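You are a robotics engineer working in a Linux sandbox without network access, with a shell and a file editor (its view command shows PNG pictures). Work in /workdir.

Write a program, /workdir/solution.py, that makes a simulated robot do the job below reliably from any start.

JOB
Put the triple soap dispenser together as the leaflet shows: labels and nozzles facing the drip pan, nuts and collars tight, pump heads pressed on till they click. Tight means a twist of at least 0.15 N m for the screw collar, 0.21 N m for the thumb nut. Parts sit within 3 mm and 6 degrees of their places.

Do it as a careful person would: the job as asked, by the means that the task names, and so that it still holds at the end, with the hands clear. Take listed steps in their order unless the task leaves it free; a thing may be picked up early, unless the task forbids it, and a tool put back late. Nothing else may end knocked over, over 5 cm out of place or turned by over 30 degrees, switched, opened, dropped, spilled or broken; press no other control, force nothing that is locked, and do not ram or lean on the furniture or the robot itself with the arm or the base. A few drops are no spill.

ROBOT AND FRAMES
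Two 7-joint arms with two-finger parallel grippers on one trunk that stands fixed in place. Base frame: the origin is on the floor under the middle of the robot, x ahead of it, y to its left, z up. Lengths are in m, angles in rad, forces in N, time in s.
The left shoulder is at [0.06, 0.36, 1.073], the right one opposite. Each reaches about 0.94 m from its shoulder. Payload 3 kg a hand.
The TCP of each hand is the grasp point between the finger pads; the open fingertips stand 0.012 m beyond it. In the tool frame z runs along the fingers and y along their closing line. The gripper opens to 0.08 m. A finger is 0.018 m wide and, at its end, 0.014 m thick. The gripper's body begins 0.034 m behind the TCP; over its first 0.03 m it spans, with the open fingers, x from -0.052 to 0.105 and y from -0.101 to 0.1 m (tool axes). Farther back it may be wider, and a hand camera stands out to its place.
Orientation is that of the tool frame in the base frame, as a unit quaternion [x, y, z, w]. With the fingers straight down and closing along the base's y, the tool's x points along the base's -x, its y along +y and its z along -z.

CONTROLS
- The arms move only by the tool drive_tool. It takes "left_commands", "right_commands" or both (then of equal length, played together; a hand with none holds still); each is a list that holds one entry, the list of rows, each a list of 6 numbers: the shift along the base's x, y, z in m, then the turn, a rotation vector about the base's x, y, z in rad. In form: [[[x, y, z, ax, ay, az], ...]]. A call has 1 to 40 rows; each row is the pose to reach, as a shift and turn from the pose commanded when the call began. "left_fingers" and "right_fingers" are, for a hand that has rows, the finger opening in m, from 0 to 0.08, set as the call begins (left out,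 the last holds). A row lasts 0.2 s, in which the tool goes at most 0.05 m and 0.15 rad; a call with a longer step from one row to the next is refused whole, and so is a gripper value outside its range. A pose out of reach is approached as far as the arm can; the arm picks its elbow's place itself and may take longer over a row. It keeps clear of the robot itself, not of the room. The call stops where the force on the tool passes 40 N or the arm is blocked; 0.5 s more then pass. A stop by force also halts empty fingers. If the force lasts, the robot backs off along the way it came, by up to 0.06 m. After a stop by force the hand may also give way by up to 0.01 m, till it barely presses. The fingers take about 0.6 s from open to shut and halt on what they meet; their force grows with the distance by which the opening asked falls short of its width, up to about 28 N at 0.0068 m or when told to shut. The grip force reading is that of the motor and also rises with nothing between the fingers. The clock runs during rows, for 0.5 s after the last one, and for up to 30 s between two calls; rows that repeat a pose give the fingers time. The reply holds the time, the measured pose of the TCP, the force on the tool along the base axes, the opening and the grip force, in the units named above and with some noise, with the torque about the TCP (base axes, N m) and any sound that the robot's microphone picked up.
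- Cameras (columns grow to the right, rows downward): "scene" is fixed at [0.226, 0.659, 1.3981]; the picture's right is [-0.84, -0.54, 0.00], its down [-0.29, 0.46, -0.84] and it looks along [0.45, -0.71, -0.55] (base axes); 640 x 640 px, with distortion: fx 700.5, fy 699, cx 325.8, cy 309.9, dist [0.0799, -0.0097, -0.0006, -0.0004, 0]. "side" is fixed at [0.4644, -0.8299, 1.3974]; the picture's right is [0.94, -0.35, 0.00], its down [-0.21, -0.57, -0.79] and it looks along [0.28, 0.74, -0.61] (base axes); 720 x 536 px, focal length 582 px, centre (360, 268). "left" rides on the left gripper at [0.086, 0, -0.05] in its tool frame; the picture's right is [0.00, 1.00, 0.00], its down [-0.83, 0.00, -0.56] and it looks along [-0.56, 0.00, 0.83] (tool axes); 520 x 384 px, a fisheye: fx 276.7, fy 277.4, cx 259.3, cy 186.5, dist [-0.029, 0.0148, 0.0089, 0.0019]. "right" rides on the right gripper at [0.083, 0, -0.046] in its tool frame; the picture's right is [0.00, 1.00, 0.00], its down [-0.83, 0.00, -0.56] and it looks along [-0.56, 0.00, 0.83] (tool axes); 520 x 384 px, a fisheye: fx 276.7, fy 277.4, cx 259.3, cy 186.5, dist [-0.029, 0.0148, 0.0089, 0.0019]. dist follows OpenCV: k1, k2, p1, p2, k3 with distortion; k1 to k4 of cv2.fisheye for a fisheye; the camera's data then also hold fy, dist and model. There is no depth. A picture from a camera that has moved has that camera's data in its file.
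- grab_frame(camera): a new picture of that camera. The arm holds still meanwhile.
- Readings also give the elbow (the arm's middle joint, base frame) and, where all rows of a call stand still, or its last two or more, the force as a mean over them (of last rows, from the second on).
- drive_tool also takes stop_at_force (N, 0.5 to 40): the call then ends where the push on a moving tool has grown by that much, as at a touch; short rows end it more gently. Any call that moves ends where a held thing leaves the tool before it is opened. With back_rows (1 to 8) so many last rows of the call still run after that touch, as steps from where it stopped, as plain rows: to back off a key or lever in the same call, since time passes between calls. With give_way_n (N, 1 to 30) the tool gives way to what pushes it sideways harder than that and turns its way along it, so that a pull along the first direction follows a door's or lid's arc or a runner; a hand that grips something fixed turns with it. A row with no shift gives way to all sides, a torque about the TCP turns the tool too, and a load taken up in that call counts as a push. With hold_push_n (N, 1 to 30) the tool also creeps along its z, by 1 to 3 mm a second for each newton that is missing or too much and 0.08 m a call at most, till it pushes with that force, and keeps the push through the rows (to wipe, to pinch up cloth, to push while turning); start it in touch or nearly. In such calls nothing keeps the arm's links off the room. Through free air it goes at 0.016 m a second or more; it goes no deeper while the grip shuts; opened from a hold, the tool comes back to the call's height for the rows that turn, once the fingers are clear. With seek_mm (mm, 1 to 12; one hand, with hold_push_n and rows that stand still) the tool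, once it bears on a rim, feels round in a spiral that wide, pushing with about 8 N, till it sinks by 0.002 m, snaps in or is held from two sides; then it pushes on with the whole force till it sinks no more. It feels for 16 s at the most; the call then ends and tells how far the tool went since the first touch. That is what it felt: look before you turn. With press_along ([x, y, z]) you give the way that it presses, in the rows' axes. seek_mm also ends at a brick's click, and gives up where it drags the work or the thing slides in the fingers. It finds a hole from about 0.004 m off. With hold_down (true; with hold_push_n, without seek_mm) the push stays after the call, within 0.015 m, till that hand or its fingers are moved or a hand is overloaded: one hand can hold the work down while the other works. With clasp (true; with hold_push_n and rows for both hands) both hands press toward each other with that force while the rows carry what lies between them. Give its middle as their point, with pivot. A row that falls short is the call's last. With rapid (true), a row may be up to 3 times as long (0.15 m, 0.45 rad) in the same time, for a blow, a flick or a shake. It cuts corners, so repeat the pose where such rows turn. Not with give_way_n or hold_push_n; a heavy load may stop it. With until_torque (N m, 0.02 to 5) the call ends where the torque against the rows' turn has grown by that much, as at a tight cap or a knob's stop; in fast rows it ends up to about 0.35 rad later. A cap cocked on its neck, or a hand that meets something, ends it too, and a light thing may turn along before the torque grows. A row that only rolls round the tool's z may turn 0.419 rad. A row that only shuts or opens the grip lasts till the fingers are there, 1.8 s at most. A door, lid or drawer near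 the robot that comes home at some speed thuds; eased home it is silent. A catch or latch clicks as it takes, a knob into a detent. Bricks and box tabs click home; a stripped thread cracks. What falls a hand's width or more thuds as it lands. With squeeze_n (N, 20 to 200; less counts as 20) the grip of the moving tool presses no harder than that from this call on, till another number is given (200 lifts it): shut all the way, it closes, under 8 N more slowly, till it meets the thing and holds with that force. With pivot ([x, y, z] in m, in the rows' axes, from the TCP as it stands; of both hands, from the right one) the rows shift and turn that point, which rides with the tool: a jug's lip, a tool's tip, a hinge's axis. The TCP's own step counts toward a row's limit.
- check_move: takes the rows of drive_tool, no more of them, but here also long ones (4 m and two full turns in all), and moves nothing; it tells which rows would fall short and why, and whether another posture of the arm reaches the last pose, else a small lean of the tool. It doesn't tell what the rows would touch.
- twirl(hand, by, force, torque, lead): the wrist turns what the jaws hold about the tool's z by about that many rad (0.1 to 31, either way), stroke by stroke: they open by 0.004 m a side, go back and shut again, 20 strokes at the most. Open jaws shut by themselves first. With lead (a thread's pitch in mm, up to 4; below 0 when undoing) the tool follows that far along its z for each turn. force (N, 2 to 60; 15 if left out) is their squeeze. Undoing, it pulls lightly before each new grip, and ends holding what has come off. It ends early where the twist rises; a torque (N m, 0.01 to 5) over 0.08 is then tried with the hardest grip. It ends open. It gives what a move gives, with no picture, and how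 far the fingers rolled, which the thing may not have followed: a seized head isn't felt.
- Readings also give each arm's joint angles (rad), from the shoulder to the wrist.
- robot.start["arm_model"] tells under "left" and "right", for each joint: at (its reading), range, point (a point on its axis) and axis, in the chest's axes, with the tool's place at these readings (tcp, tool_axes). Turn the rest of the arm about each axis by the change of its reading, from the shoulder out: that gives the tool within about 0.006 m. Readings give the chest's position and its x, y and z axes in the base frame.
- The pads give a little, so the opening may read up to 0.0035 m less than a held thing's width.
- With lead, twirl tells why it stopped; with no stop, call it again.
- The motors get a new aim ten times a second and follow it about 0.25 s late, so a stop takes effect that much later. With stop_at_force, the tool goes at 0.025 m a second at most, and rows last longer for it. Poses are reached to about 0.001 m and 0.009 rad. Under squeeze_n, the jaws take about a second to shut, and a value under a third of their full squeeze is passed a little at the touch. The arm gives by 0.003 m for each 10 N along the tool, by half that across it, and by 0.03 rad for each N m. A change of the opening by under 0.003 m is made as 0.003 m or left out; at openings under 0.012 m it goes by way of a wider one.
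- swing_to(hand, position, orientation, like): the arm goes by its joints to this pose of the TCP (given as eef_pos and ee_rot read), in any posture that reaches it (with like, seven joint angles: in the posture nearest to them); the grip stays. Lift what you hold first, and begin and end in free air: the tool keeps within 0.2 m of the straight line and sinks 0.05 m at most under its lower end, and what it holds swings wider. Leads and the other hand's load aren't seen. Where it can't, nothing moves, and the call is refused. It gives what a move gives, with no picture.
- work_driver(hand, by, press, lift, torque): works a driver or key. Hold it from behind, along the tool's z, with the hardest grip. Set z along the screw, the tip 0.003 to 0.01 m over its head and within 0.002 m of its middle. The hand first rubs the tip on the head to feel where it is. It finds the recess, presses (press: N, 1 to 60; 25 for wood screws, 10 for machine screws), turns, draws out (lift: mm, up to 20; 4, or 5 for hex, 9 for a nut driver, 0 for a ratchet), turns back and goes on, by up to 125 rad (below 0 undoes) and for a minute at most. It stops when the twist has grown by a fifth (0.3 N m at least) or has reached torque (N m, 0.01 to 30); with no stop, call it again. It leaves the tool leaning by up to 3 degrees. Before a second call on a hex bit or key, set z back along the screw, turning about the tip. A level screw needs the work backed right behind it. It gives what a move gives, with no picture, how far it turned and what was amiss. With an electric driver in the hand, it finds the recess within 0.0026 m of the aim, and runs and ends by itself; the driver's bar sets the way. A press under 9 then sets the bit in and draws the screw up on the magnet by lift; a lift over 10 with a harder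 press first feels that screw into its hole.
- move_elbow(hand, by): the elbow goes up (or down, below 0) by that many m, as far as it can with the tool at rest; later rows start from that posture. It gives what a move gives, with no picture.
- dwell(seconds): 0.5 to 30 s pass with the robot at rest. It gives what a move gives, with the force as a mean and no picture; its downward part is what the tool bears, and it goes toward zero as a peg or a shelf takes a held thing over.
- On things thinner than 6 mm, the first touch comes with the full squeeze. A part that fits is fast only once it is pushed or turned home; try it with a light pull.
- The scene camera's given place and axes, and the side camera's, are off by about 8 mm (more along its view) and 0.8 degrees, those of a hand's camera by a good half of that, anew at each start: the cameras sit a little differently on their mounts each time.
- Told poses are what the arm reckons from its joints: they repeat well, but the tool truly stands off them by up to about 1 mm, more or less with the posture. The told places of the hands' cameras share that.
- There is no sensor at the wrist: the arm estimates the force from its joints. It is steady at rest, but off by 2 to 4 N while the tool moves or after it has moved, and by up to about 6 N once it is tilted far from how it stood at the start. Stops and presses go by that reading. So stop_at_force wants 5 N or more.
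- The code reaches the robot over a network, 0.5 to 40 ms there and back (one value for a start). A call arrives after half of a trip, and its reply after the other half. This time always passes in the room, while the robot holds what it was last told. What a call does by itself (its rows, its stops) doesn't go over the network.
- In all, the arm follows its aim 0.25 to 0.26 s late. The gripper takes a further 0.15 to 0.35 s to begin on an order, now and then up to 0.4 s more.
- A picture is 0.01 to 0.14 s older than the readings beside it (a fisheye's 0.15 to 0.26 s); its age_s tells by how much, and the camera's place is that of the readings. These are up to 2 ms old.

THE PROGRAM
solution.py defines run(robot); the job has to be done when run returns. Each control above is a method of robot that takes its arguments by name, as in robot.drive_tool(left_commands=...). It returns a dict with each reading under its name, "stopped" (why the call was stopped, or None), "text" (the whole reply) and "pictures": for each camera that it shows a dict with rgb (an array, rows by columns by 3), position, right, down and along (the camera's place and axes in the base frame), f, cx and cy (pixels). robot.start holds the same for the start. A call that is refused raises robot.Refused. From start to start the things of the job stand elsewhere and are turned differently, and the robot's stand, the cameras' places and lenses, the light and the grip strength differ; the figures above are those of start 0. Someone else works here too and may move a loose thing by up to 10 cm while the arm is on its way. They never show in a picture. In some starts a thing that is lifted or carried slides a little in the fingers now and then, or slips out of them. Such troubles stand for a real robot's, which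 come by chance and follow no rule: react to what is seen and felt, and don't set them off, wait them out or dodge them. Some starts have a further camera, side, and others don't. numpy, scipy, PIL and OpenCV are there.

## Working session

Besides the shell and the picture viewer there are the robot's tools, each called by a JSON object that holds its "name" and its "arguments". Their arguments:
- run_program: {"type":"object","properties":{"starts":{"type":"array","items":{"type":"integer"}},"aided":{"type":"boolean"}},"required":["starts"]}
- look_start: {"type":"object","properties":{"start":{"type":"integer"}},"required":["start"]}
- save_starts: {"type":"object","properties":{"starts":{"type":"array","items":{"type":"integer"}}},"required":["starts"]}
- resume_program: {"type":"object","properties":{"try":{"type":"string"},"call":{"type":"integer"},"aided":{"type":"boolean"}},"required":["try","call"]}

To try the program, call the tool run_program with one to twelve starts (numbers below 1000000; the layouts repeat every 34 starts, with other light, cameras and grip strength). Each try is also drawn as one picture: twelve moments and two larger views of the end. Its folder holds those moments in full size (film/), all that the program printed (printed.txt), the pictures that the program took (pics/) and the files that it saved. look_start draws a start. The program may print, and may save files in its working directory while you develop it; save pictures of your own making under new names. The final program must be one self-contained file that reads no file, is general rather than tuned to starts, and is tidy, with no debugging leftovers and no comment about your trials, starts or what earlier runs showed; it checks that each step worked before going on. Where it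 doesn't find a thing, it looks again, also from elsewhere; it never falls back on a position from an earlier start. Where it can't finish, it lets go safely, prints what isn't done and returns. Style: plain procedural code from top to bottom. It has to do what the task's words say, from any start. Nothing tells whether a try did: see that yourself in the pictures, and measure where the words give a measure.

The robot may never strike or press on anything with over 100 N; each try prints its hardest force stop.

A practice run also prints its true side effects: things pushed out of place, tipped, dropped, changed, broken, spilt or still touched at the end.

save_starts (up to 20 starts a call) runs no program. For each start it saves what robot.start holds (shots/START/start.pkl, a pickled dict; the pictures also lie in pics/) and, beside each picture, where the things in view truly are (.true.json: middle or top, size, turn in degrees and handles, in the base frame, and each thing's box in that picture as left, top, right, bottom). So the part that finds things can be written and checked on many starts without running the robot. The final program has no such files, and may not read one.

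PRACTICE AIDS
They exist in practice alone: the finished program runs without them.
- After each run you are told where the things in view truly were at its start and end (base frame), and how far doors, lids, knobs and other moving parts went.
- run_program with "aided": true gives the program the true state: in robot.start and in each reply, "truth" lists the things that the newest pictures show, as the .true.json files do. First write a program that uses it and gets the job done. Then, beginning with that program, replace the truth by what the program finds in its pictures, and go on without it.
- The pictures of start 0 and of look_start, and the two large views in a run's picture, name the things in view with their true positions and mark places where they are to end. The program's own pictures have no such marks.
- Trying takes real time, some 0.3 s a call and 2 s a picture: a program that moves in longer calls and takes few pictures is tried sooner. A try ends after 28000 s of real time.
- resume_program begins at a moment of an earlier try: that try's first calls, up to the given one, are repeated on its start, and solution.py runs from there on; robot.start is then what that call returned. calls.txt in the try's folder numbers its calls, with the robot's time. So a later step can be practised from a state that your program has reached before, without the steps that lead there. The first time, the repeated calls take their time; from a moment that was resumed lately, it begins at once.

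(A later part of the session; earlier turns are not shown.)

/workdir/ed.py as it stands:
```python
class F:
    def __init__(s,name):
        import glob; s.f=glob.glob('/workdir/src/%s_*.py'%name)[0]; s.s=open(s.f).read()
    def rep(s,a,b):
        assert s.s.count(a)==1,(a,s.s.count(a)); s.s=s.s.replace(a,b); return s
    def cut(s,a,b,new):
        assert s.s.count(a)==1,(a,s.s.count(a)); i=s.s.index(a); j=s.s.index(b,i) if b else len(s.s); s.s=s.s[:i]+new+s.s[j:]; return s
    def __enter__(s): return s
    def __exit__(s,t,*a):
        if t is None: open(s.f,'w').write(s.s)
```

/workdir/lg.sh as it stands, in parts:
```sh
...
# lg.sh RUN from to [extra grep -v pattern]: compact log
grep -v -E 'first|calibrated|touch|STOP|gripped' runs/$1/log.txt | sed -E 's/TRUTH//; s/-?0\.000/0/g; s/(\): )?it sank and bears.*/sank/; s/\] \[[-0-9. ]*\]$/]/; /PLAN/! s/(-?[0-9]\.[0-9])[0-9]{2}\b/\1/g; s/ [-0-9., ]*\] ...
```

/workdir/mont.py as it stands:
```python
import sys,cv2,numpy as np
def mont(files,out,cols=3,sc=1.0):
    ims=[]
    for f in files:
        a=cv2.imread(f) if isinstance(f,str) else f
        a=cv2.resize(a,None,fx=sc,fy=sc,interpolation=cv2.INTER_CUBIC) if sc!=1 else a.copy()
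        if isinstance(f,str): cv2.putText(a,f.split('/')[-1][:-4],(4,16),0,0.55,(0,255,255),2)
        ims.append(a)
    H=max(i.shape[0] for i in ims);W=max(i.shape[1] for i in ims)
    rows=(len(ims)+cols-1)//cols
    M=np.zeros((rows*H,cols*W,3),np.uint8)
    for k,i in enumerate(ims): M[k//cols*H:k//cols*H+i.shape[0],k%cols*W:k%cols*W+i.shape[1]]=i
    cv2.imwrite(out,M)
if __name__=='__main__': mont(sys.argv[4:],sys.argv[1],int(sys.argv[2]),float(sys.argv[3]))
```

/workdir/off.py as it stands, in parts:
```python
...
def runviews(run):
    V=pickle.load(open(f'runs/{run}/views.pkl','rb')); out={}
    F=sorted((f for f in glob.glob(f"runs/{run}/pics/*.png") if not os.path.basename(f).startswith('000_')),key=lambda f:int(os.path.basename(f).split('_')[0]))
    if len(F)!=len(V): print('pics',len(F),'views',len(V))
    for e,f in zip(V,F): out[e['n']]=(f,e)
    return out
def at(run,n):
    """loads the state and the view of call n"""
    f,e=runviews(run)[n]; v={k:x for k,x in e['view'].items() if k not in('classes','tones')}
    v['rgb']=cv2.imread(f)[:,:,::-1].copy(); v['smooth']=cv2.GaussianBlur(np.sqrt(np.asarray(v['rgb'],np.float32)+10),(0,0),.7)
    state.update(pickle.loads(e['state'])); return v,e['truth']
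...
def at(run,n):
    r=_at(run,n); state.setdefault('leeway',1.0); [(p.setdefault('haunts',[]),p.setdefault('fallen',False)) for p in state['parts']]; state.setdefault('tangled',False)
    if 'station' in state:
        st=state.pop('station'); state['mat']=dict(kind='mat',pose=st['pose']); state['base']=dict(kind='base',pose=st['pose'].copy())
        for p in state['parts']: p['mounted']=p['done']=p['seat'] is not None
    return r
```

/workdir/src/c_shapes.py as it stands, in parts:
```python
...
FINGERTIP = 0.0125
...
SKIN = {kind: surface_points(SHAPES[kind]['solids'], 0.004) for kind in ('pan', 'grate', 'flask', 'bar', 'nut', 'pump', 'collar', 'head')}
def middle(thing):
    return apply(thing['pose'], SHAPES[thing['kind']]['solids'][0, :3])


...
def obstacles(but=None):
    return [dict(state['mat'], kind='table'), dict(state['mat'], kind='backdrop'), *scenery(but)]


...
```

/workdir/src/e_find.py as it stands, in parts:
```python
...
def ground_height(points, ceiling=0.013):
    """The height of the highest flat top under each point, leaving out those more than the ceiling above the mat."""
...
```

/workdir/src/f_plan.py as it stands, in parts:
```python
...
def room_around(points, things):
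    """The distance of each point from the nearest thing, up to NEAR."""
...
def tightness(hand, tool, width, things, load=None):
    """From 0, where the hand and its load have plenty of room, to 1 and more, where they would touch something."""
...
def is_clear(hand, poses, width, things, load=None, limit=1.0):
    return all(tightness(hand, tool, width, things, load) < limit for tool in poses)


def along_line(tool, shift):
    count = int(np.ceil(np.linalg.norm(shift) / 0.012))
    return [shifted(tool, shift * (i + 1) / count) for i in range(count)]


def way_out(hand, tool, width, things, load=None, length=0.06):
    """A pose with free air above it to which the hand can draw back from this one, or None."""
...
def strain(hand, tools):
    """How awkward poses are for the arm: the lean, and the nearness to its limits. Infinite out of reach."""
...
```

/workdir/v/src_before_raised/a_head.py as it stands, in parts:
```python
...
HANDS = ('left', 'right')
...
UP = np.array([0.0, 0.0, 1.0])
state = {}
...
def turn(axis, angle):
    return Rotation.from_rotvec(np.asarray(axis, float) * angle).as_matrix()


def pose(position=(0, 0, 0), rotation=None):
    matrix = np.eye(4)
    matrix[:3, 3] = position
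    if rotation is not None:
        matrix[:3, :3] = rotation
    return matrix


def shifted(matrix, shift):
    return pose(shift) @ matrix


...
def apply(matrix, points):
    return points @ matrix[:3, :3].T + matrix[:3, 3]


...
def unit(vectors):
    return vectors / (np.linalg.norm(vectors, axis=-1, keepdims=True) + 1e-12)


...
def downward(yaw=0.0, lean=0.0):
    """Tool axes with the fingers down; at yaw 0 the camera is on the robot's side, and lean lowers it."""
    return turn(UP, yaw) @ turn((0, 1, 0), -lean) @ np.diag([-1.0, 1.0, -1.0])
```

```bash
cd /workdir && grep -h "DROP" runs/031_start*/log.txt | awk '{n=$4; if (n=="body") n="flask"; if (n=="shampoo"||n=="conditioner") n="flask"; c[n]++} END {for (k in c) printf "%s %d; ", k, c[k]; print ""}'; for s in 70 71 72 75 78 81 84 93; do echo "== $s"; grep -E "DROP (head|collar|sham|cond|body)|FAIL" runs/031_start$s/log.txt | sed -E 's/TRUTH//; s/ t[0-9]+ DROP//; s/\(err \[[^]]*\]//' | cut -c1-125; done
```

```text
pan 6; nut 12; flask 15; pump 18; grate 5; head 18; bar 5; collar 15; 
== 70
331 shampoo 314 2.0 from [0.005 0.348 0.061] at [0.070 0.452 0.015] z0.00  tilt 90/90 dyaw 179)
826 collar 809 2.3 from [-0.096 0.210 0.129] at [-0.108 0.237 0.008] z1.00  tilt 2/0)
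856 collar 839 1.7 from [-0.004 0.299 0.135] at [-0.003 0.299 0.008] z1.00  tilt 0/0)
994 head 977 2.3 from [-0.089 -0.219 0.135] at [-0.072 -0.252 0.013] z-1.00  tilt 178/180 dyaw -180)
1080 head 1063 3.1 from [-0.068 -0.151 0.162] at [0.024 0.119 0.019] z1.00  tilt 0/0 dyaw 98)
1183 t2460 FAIL head there is no way to move the head
1251 t2650 FAIL head there is no way to move the head
== 71
241 body wash 223 1.3 from [-0.074 0.439 0.141] at [-0.073 0.433 0.015] z0.01  tilt 89/90 dyaw 48)
392 conditioner 344 3.9 from [-0.001 0.039 0.193] at [-0.038 0.011 0.062] z0.14  tilt 82/99 dyaw -123)
705 t1208 FAIL conditioner tries
735 shampoo 719 1.5 from [-0.032 0.197 0.193] at [0.050 0.172 0.028] z-0.00  tilt 90/90 dyaw 90)
1272 head 1255 3.9 from [-0.048 -0.091 0.170] at [-0.054 -0.206 0.012] z-1.00  tilt 180/180 dyaw -179)
1352 head 1335 3.3 from [-0.008 -0.125 0.181] at [-0.018 -0.181 0.013] z0.99  tilt 9/13 dyaw 0)
1386 t2758 FAIL head there is no way to move the head
== 72
279 body wash 263 3.9 from [0.024 0.181 0.206] at [0.037 0.212 0.045] z1.00  tilt 0/0 dyaw -2)
359 conditioner 342 2.8 from [0.065 0.178 0.192] at [0.017 0.203 0.024] z0.00  tilt 90/90 dyaw 87)
878 collar 861 1.3 from [0.056 0.316 0.155] at [0.057 0.315 0.008] z1.00  tilt 0/0)
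908 collar 891 0.9 from [-0.032 0.355 0.156] at [-0.033 0.354 0.008] z1.00  tilt 0/0)
941 collar 924 3.3 from [-0.045 0.169 0.167] at [-0.047 0.185 0.008] z0.99  tilt 8/0)
1134 head 1117 2.7 from [-0.129 -0.246 0.135] at [-0.126 -0.307 0.010] z0.97  tilt 13/13 dyaw -0)
1167 head 1150 3.4 from [0.029 -0.096 0.168] at [0.034 -0.167 0.008] z0.99  tilt 10/13 dyaw -3)
1415 t2868 FAIL head there is no way to move the head
== 75
814 head 797 3.0 from [-0.119 -0.340 0.047] at [-0.105 -0.327 0.010] z0.98  tilt 13/13 dyaw -0)
1083 collar 1066 3.2 from [-0.062 0.092 0.155] at [-0.096 0.205 0.007] z-1.00  tilt 180/180)
1117 collar 1100 1.5 from [-0.000 0.326 0.155] at [-0.002 0.327 0.008] z1.00  tilt 0/0)
1253 collar 1235 1.1 from [0.085 0.235 0.136] at [0.084 0.241 0.008] z1.00  tilt 2/0)
1513 head 1496 3.4 from [-0.045 -0.100 0.160] at [-0.079 -0.184 0.013] z-1.00  tilt 180/84 dyaw -10)
1546 head 1529 3.5 from [-0.076 -0.101 0.137] at [-0.053 -0.163 0.005] z1.00  tilt 0/0 dyaw 1)
1669 t3574 FAIL head there is no way to move the head
1738 t3765 FAIL head there is no way to move the head
== 78
275 body wash 259 3.4 from [-0.035 0.125 0.193] at [-0.075 0.220 0.023] z-0.00  tilt 90/90 dyaw 111)
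355 shampoo 338 3.4 from [-0.046 0.259 0.061] at [-0.049 0.250 0.024] z0.00  tilt 90/90 dyaw -173)
892 collar 875 3.5 from [0.017 0.130 0.175] at [0.023 0.188 0.008] z1.00  tilt 0/0)
923 collar 906 1.1 from [-0.027 0.312 0.148] at [-0.026 0.313 0.009] z1.00  tilt 1/0)
1121 head 1104 2.6 from [-0.087 -0.245 0.137] at [-0.119 -0.304 0.010] z0.97  tilt 14/13 dyaw -1)
1153 head 1136 3.5 from [-0.015 -0.095 0.178] at [-0.065 -0.197 0.013] z-1.00  tilt 180/180 dyaw -179)
1372 t2814 FAIL head there is no way to move the head
== 81
279 conditioner 262 1.3 from [-0.130 0.225 0.092] at [-0.131 0.227 0.046] z1.00  tilt 1/0 dyaw 0)
339 shampoo 323 3.2 from [0.000 0.071 0.192] at [0.089 0.147 0.027] z-0.00  tilt 90/90 dyaw 90)
373 t592 FAIL shampoo there is no way to move the shampoo
661 collar 644 3.0 from [0.022 0.205 0.152] at [0.027 0.263 0.009] z1.00  tilt 0/0)
808 head 791 3.4 from [-0.010 -0.115 0.172] at [-0.034 -0.215 0.115] z0.97  tilt 15/14 dyaw -1)
887 head 870 2.8 from [0.036 -0.191 0.153] at [0.042 -0.261 0.010] z0.99  tilt 9/13 dyaw 1)
== 84
302 body wash 286 2.0 from [-0.045 0.238 0.212] at [-0.042 0.238 0.046] z1.00  tilt 0/0 dyaw -0)
358 conditioner 341 3.9 from [-0.000 0.000 0.108] at [-0.000 -0.000 0.058] z1.00  tilt 0/0 dyaw 0)
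395 shampoo 379 3.7 from [0.024 0.211 0.203] at [-0.025 0.348 0.026] z0.00  tilt 90/87 dyaw -91)
880 collar 863 1.4 from [-0.128 0.301 0.095] at [-0.125 0.302 0.008] z1.00  tilt 0/0)
1041 collar 1024 3.0 from [0.016 0.087 0.184] at [0.058 0.127 0.008] z1.00  tilt 0/0)
1075 t2067 FAIL collar there is no way to move the collar
1157 head 1140 1.2 from [-0.116 -0.290 0.139] at [-0.115 -0.290 0.010] z1.00  tilt 0/0 dyaw 2)
1242 head 1225 3.2 from [0.006 -0.219 0.153] at [0.009 -0.360 0.013] z-1.00  tilt 180/180 dyaw -180)
1480 t2978 FAIL head tries
== 93
259 body wash 243 2.0 from [0.067 0.463 0.203] at [0.072 0.463 0.036] z1.00  tilt 1/0 dyaw 1)
311 conditioner 295 2.7 from [-0.054 0.304 0.207] at [-0.163 0.342 0.024] z0.00  tilt 90/90 dyaw 26)
867 collar 850 2.1 from [0.055 0.294 0.156] at [0.054 0.294 0.008] z1.00  tilt 1/0)
899 collar 882 2.6 from [-0.030 0.152 0.183] at [-0.043 0.230 0.008] z1.00  tilt 0/0)
1111 head 1094 1.6 from [-0.111 -0.378 0.114] at [-0.111 -0.379 0.008] z1.00  tilt 1/0 dyaw 0)
1199 head 1182 1.8 from [-0.026 -0.289 0.139] at [-0.034 -0.274 0.011] z0.05  tilt 87/85 dyaw 57)
1230 head 1213 3.0 from [0.041 -0.184 0.159] at [0.044 -0.259 0.008] z1.00  tilt 6/13 dyaw 2)
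1409 t2876 FAIL head tries
1829 t3781 FAIL head tries
```

```bash
cd /workdir && for f in runs/0{16,21,22,23,26,29}_start*/log.txt; do awk -v f=$(echo $f | cut -d/ -f2) '/ gripped /{k++; g=substr($2,2)} /slipped/{printf "%s: grip#%d %s +%ds | ", f, k, $5, substr($2,2)-g} END{}' $f; done; echo; for f in runs/0{16,21,22,23,26,29}_start*/log.txt; do grep -c " gripped " $f; done | tr '\n' ' '; echo; for f in runs/0{28,31}_start*/log.txt; do grep -c "STOP.*left the tool" $f; done | tr '\n' ' '; grep -h -A1 "STOP.*left the tool" runs/0{28,31}_start*/log.txt | grep MISHAP | cut -c1-60
```

```text
022_start2: grip#14 nut +11s | 022_start9: grip#3 bar +2s | 022_start9: grip#8 bar +2s | 022_start9: grip#11 nut +2s | 022_start9: grip#15 nut +2s | 023_start3: grip#14 collar +5s | 023_start3: grip#15 collar +3s | 026_start11: grip#3 bar +3s | 026_start14: grip#2 grate +3s | 026_start16: grip#12 head +4s | 026_start26: grip#4 body +2s | 026_start30: grip#5 conditioner +3s | 029_start42: grip#4 body +1s | 029_start44: grip#6 shampoo +3s | 029_start45: grip#14 collar +4s | 029_start48: grip#11 pump +4s | 029_start48: grip#17 pump +1s | 029_start58: grip#5 conditioner +1s | 
9 5 19 14 5 18 18 14 0 20 2 2 15 24 21 21 19 19 0 5 18 12 12 22 14 13 13 11 12 5 15 13 12 19 20 20 16 19 25 18 21 18 21 20 20 
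0 0 0 0 0 0 0 1 0 0 0 0 0 0 1 0 0 1 227 t379 MISHAP the bar slipped out of the fingers
501 t794 MISHAP the nut slipped out of the fingers
384 t608 MISHAP the shampoo slipped out of the fingers
```

```bash
cd /workdir && cp -r src v/src_before_rake
cat > /tmp/e1.py <<'EOF'
from ed import F
with F('f') as f:
    f.rep('''def goals_at(kind, support, offset):''', '''def openness(point, things):
    """In how many of a set of poses a hand has room at that point."""
    tools = [pose(point, downward(yaw, lean)) for yaw in np.radians(range(0, 360, 20)) for lean in (0, 0.5, -0.5)]
    return sum(any(strain(hand, tool) < 2 and tightness(hand, tool, 0.03, things) < 1 for hand in HANDS) for tool in tools)


def plan_stroke(part, stroke, things):
    """How to put one finger behind the part and draw it along the stroke, or None."""
    centre, ahead = middle(part), unit(stroke)
    skin = apply(part['pose'], SKIN[part['kind']]) - centre
    rear = np.min((skin @ ahead)[abs(skin @ np.cross(UP, ahead)) < 0.012])
    choices = []
    for yaw, lean, spare, (width, side) in itertools.product(np.radians(range(0, 360, 15)), np.radians((0, 15, -15, 30, -30, 45, -45)),
                                                             (0.014, 0.024), ((0, 0), (0.08, 1), (0.08, -1), (0.04, 1), (0.04, -1))):
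        tip = centre + (rear - spare) * ahead + (skin[:, 2].min() + 0.004 + 0.009 * abs(np.sin(lean))) * UP
        tool = pose(tip, downward(yaw, lean)) @ pose((0, -side * (width / 2 + 0.007), -FINGERTIP))
        choices += [(strain(hand, np.array([tool, shifted(tool, stroke)])).max() + 30 * spare + 3 * width, hand, tool, width) for hand in HANDS]
    for cost, hand, tool, width in sorted(choices, key=lambda choice: choice[0]):
        if cost < np.inf and is_clear(hand, [tool], width, [*things, part]) and is_clear(hand, along_line(tool, stroke), width, things):
            hover, out = way_out(hand, tool, width, [*things, part]), way_out(hand, shifted(tool, stroke), width, things)
            if hover is not None and out is not None:
                return dict(part=part, hand=hand, width=width, tool=tool, stroke=stroke, hover=hover, out=out)
    return None


def plan_raking(part):
    """How to draw a part that can't be gripped to where there is more room for the hand, or None."""
    things, skin = obstacles(part), apply(part['pose'], SKIN[part['kind']]) + 0.003 * UP
    point = np.r_[middle(part)[:2], skin[:, 2].min() + 0.02]
    least = min(0, room_around(skin, things).min()) - 0.0005
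    strokes = [length * turn(UP, angle)[:, 0] for angle in np.radians(range(0, 360, 20)) for length in (0.04, 0.08)]
    strokes = [stroke for stroke in strokes if ground_height(point + stroke) < point[2] and -0.19 < apply(
        np.linalg.inv(state['mat']['pose']), point + stroke)[0] and all(
            room_around(skin + share * stroke, things).min() > least for share in np.linspace(0.1, 1, 10))]
    rated = sorted([(openness(point + stroke, things), stroke) for stroke in strokes], key=lambda entry: -entry[0])
    now = openness(point, things)
    return next(filter(None, (plan_stroke(part, stroke, things) for room, stroke in rated if room > now)), None)


def goals_at(kind, support, offset):''')
EOF
PYTHONPATH=. python /tmp/e1.py; cat > t52.py <<'EOF'
from off import *
import off
cases=[]
for f in sorted(glob.glob('runs/0[23][18]_start*/log.txt')):
    run=f.split('/')[1]
    if run[:3] not in('028','031'): continue
    for l in open(f):
        if ' FAIL ' in l and 'no way' in l: cases.append((run,int(l.split()[0]),l.split()[3]))
k=int(sys.argv[1])
for run,n,name in cases[k::2]:
    R=runviews(run); m=max(x for x in R if x<=n); v,T=at(run,m); state['leeway']=1.0
    for p in state['parts']:
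        if p['name'].startswith(name) and not p['done']:
            q=dict(p); t0=time.time(); p['lost']=False
            pl=plan_raking(p)
            print(run[1:],n,name,apply(np.linalg.inv(state['mat']['pose']),middle(p)).round(3),'z%.2f'%p['pose'][2,2],'->',pl and (pl['hand'],pl['width'],pl['stroke'].round(3).tolist(),pl['tool'][:3,2].round(2).tolist()),'%.0fs'%(time.time()-t0),flush=True)
EOF
export OMP_NUM_THREADS=1; (timeout 560 python t52.py 0 > v/a0.txt 2>&1 &); timeout 560 python t52.py 1 > v/a1.txt 2>&1; sleep 5; cat v/a0.txt v/a1.txt
```

```text
28_start46 1711 head [ 0.058 -0.357  0.134] z1.00 -> ('right', 0.04, [-0.075, 0.027, 0.0], [0.0, 0.0, -1.0]) 2s
28_start46 1711 head [0.124 0.133 0.011] z-0.90 -> None 4s
28_start46 1711 head [-0.033 -0.199  0.012] z0.01 -> None 20s
28_start54 1031 head [-0.117 -0.29   0.01 ] z0.97 -> ('right', 0.08, [0.04, -0.069, 0.0], [0.5, 0.5, -0.71]) 16s
28_start55 1070 head [-0.027 -0.29   0.011] z0.98 -> None 0s
28_start63 1063 pump [-0.061 -0.089  0.238] z1.00 -> ('right', 0.04, [-0.04, 0.069, 0.0], [0.0, 0.26, -0.97]) 3s
28_start63 1063 pump [ 0.011 -0.253  0.012] z0.11 -> ('right', 0.08, [-0.038, -0.014, 0.0], [-0.35, 0.61, -0.71]) 27s
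28_start66 717 nut [0.   0.13 0.13] z1.00 -> None 51s
31_start70 1251 head [-0.072 -0.253  0.013] z-1.00 -> None 43s
31_start72 1415 head [ 0.033 -0.166  0.008] z0.98 -> None 2s
31_start75 1738 head [-0.054 -0.161  0.008] z1.00 -> None 0s
31_start81 373 shampoo [0.088 0.146 0.028] z0.00 -> None 6s
28_start46 2275 head [-0.033 -0.199  0.011] z0.08 -> None 22s
28_start55 1002 head [-0.027 -0.289  0.01 ] z0.97 -> ('right', 0.08, [0.04, -0.069, 0.0], [0.5, 0.5, -0.71]) 15s
28_start55 1002 head [-0.027 -0.289  0.01 ] z0.98 -> None 0s
28_start59 1257 head [ 0.059 -0.28   0.01 ] z0.98 -> None 28s
28_start59 1257 head [0.008 0.004 0.16 ] z1.00 -> ('right', 0.04, [-0.075, 0.027, 0.0], [0.25, 0.43, -0.87]) 3s
28_start63 1130 pump [ 0.012 -0.253  0.012] z0.10 -> ('right', 0.08, [-0.038, -0.014, 0.0], [-0.35, 0.61, -0.71]) 21s
31_start70 1183 head [-0.064  0.025  0.043] z0.22 -> ('right', 0.08, [-0.061, -0.051, 0.0], [0.48, -0.13, -0.87]) 48s
31_start70 1183 head [-0.072 -0.252  0.014] z-1.00 -> None 39s
31_start71 1386 head [-0.018 -0.181  0.009] z0.96 -> None 1s
31_start75 1669 head [-0.053 -0.161  0.006] z1.00 -> None 2s
31_start75 1669 head [-0.054 -0.161  0.008] z1.00 -> None 0s
31_start78 1372 head [-0.065 -0.197  0.013] z-1.00 -> None 19s
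31_start84 1075 collar [0.058 0.127 0.009] z1.00 -> None 20s
```

```bash
cd /workdir && awk '$1>=70 && $1<=200' runs/031_start70/log.txt | grep -E "pan|MISHAP|base" | sed 's/TRUTH//' | cut -c1-150
```

```text
83 t155 base 0.69 [-0.140 0.111 -0.012] 0.001161 [0.765 -0.001 0.749]
83 t155 PLAN pan right 6.485e-06 seat [0.000 -0.000 -1.000 0.557 0.121 0.768] [0.000 0.000 -1.000 0.680 -0.001 0.780] 0.0023
91 t173 confirm pan 0.77 0.95 0.65 [-0.130 0.179 0.006] (err [-0.602 0.709 0.614] tilt 0/0 dyaw -0)
95 t178 confirm pan 0.59 0.98 0.57 [0.159 -0.376 -0.041] (err [-0.443 0.333 0.572] tilt 0/0 dyaw -0)
96 t180 gripped pan 0.0024 0.0023 26.20 [-0.6 -1.4 0.3]
101 t186 MISHAP the pan slipped out of the fingers
118 t207 found pan 0.61 (err [-1.7 0.1 1.8] tilt 20/24 dyaw 0)
118 t207 DROP pan 101 2.8 from [-0.062 -0.000 0.055] at [-0.113 0.032 0.019] z0.94 (err [-1.7 0.1 1.8] tilt 20/24 dyaw 0)
118 t207 PLAN pan left 1.28 seat [0.318 0.404 -0.858 0.670 0.032 0.786] [0.000 -0.407 -0.914 0.679 0.000 0.781] 0.0023
127 t231 confirm pan 0.54 0.99 0.39 [0.566 -0.586 -0.058] (err [-0.6 -1.4 1.5] tilt 20/24 dyaw -0)
131 t236 confirm pan 0.64 0.99 0.53 [0.485 -0.378 -1.019] (err [-0.1 -1.8 0.5] tilt 20/24 dyaw -0)
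133 t238 gripped pan 0.0024 0.0023 26.10 [-2.3 -0.4 2.6]
140 t248 held pan 0.67 [-0.690 0.227 -1.076] [-0.147 0.356 0.320] (err [-0.0 1.5 -0.6] tilt 0/0 dyaw -0) 0.0024
142 t252 lowered pan 1.88 True [0.0000 0.0000]
146 t256 confirm pan 0.68 1.00 0.63 [-0.4 -1.3 0.3] (err [-0.2 -0.0 -2.3] tilt 0/2 dyaw 0)
```

```bash
cd /workdir; ls; wc -l src/*; cat mk.sh; diff <(cat src/f_plan.py) <(cat v/src_before_rake/f_plan.py) | head -5; for f in src/*; do cmp $f v/src_before_rake/$(basename $f); done
```

```text
droptest.py
e.py
e1.py
ed.py
geo.py
lg.sh
lib0.py
mk.sh
mkres.py
mont.py
off.py
p1.py
p2.py
p3.py
p4.py
p5.py
p6.py
p7.py
p8.py
pall.sh
pics
res.py
runs
shots
solution.py
src
start0
stress.py
summ.py
t1.py
t10.py
t11.py
t12.py
t13.py
t14.py
t15.py
t16.py
t17.py
t18.py
t19.py
t2.py
t20.py
t21.py
t22.py
t23.py
t24.py
t25.py
t26.py
t27.py
t28.py
t29.py
t3.py
t30.py
t31.py
t32.py
t33.py
t34.py
t35.py
t36.py
t37.py
t38.py
t39.py
t4.py
t40.py
t41.py
t42.py
t43.py
t44.py
t45.py
t46.py
t47.py
t48.py
t49.py
t5.py
t50.py
t51.py
t52.py
t6.py
t7.py
t8.py
t9.py
tune.py
v
x1.py
x2.py
    65 src/a_head.py
   105 src/b_move.py
   178 src/c_shapes.py
   209 src/d_camera.py
   319 src/e_find.py
   342 src/f_plan.py
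   269 src/g_look.py
   378 src/h_act.py
    51 src/z_main.py
    50 src/zz_dev.py
  1966 total
#!/bin/sh
cd /workdir
if [ "$1" = final ]; then cat src/[a-z]_*.py | grep -v '# DEV$' > solution.py
else cat src/[a-z]_*.py src/zz_dev.py $1 > solution.py; fi
python -c "import solution" && wc -l solution.py
298,336d297
< def openness(point, things):
<     """In how many of a set of poses a hand has room at that point."""
<     tools = [pose(point, downward(yaw, lean)) for yaw in np.radians(range(0, 360, 20)) for lean in (0, 0.5, -0.5)]
<     return sum(any(strain(hand, tool) < 2 and tightness(hand, tool, 0.03, things) < 1 for hand in HANDS) for tool in tools)
src/f_plan.py v/src_before_rake/f_plan.py differ: byte 16974, line 298
```

```bash
cd /workdir; cat src/a_head.py src/b_move.py
```

```text
"""Assembles the triple soap dispenser with two arms, guided by the hand cameras."""
import functools
import itertools

import cv2
import numpy as np
from scipy.optimize import least_squares
from scipy.spatial.transform import Rotation

HANDS = ('left', 'right')
SHOULDER = {'left': np.array([0.06, 0.36, 1.073]), 'right': np.array([0.06, -0.36, 1.073])}
SIDE = {'left': 1, 'right': -1}
LONGEST_STRETCH = 0.714
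UP = np.array([0.0, 0.0, 1.0])

state = {}


# ---------------------------------------------------------------- poses

def turn(axis, angle):
    return Rotation.from_rotvec(np.asarray(axis, float) * angle).as_matrix()


def pose(position=(0, 0, 0), rotation=None):
    matrix = np.eye(4)
    matrix[:3, 3] = position
    if rotation is not None:
        matrix[:3, :3] = rotation
    return matrix


def shifted(matrix, shift):
    return pose(shift) @ matrix


def nudged(matrix, step):
    """The pose after a shift and a turn, both given in its own axes."""
    return matrix @ pose(step[:3], Rotation.from_rotvec(step[3:]).as_matrix())


def apply(matrix, points):
    return points @ matrix[:3, :3].T + matrix[:3, 3]


def gap(a, b):
    """Distance and angle between two poses."""
    cosine = (np.trace(a[:3, :3].T @ b[:3, :3]) - 1) / 2
    return np.linalg.norm(a[:3, 3] - b[:3, 3]), np.arccos(np.clip(cosine, -1, 1))


def unit(vectors):
    return vectors / (np.linalg.norm(vectors, axis=-1, keepdims=True) + 1e-12)


def swing(one, other):
    """The shortest turn that takes one direction to the other."""
    axis = np.cross(one, other)
    return turn(unit(axis), np.arctan2(np.linalg.norm(axis), one @ other))


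def downward(yaw=0.0, lean=0.0):
    """Tool axes with the fingers down; at yaw 0 the camera is on the robot's side, and lean lowers it."""
    return turn(UP, yaw) @ turn((0, 1, 0), -lean) @ np.diag([-1.0, 1.0, -1.0])


# ---------------------------------------------------------------- arms

class Mishap(Exception):
    """A step did not go as planned."""


class Slip(Mishap):
    """The part has left the fingers."""


def call(control, **arguments):
    try:
        reply = getattr(state['robot'], control)(**arguments)
    except state['robot'].Refused as refusal:
        raise Mishap(str(refusal)) from refusal
    state['readings'].update(reply)
    return reply


def tool_pose(hand):
    readings = state['readings']
    return pose(readings[hand + '_eef_pos'], Rotation.from_quat(readings[hand + '_ee_rot']).as_matrix())


def opening(hand):
    return state['readings'][hand + '_width']


def wrist_point(hand, tools):
    """Where the forearm ends when the hand is at these poses."""
    along = tools[..., :3, 2]
    flange = tools[..., :3, 3] - 0.207 * along
    inward = SHOULDER[hand] - flange
    return flange + 0.088 * unit(inward - along * np.sum(inward * along, axis=-1, keepdims=True))


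def wrist_roll(hand, tools):
    """The last joint's angle, about, counted from the middle of its range."""
    seen = np.einsum('...ij,...i->...j', tools[..., :3, :3], SHOULDER[hand] - tools[..., :3, 3])
    angle = np.arctan2(seen[..., 1], seen[..., 0]) + SIDE[hand] * np.pi / 4
    return (angle + np.pi) % (2 * np.pi) - np.pi


def stretch(hand, tools):
    return np.linalg.norm(wrist_point(hand, tools) - SHOULDER[hand], axis=-1)


def wrist_bend(hand, tools):
    """How far the hand stays from lining up with the forearm, where the wrist would flip, while it leans over to these poses."""
    reach = wrist_point(hand, tools) - SHOULDER[hand]
    length = np.linalg.norm(reach, axis=-1, keepdims=True)
    slope = np.arccos(np.minimum(1, (length ** 2 + 0.0476) / (0.786 * length))) + 0.21 - np.arcsin(reach[..., 2:] / length)
    forearm, lean = unit(reach[..., :2]) * np.cos(slope), tools[..., :2, 2]
    along = np.sum(forearm * lean, axis=-1, keepdims=True) / (np.sum(lean ** 2, axis=-1, keepdims=True) + 1e-9)
    return np.linalg.norm(forearm - np.clip(along, 0, 1) * lean, axis=-1)


def in_reach(hand, tools):
    return (stretch(hand, tools) < LONGEST_STRETCH) & (abs(wrist_roll(hand, tools)) < 2.7)


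def between(hand, start, end, step, angle_step=0.14):
    """Poses on the straight way from start to end; the wrist rolls the way its range allows."""
    tilt = Rotation.from_matrix(swing(start[:3, 2], end[:3, 2])).as_rotvec()
    rest = (turn(tilt, 1) @ start[:3, :3]).T @ end[:3, :3]
    roll = np.arctan2(rest[1, 0], rest[0, 0])
    roll += 2 * np.pi * round((wrist_roll(hand, start) - wrist_roll(hand, end) - roll) / (2 * np.pi))
    count = int(max(1, np.ceil(gap(start, end)[0] / step), np.ceil(np.hypot(roll, np.linalg.norm(tilt)) / angle_step)))
    return [pose(start[:3, 3] + part * (end[:3, 3] - start[:3, 3]),
                 turn(tilt, part) @ start[:3, :3] @ turn(UP, roll * part))
            for part in np.arange(1, count + 1) / count]


def as_rows(start, poses):
    return [[*map(float, p[:3, 3] - start[:3, 3]),
             *map(float, Rotation.from_matrix(p[:3, :3] @ start[:3, :3].T).as_rotvec())] for p in poses]


def forget_aim(hand):
    """After a touch the commanded pose is unknown; it is learnt again from the next free moves."""
    state['aim'][hand] = tool_pose(hand)
    state['free moves'][hand] = 0


def move(hand, *targets, step=0.045, angle_step=0.14, fingers=None, **options):
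    """Drives the hand through the targets. Returns why it was stopped, or None."""
    poses = []
    for start, end in zip((state['aim'][hand], *targets), targets):
        poses += between(hand, start, end, step, angle_step)
    if fingers is not None:
        options[hand + '_fingers'] = float(fingers)
    for first in range(0, len(poses), 20):
        chunk = poses[first:first + 20]
        reply = call('drive_tool', **{hand + '_commands': [as_rows(state['aim'][hand], chunk)]}, **options)
        state['aim'][hand] = chunk[-1]
        if reply['stopped']:
            forget_aim(hand)
            return reply['stopped']
    state['free moves'][hand] += 1
    miss = np.linalg.inv(targets[-1]) @ tool_pose(hand)
    trust = 1.0 if gap(np.eye(4), miss)[0] > 0.002 else max(0.25, 1 / state['free moves'][hand])
    state['aim'][hand] = nudged(targets[-1], trust * np.r_[miss[:3, 3], Rotation.from_matrix(miss[:3, :3]).as_rotvec()])
    return None
```

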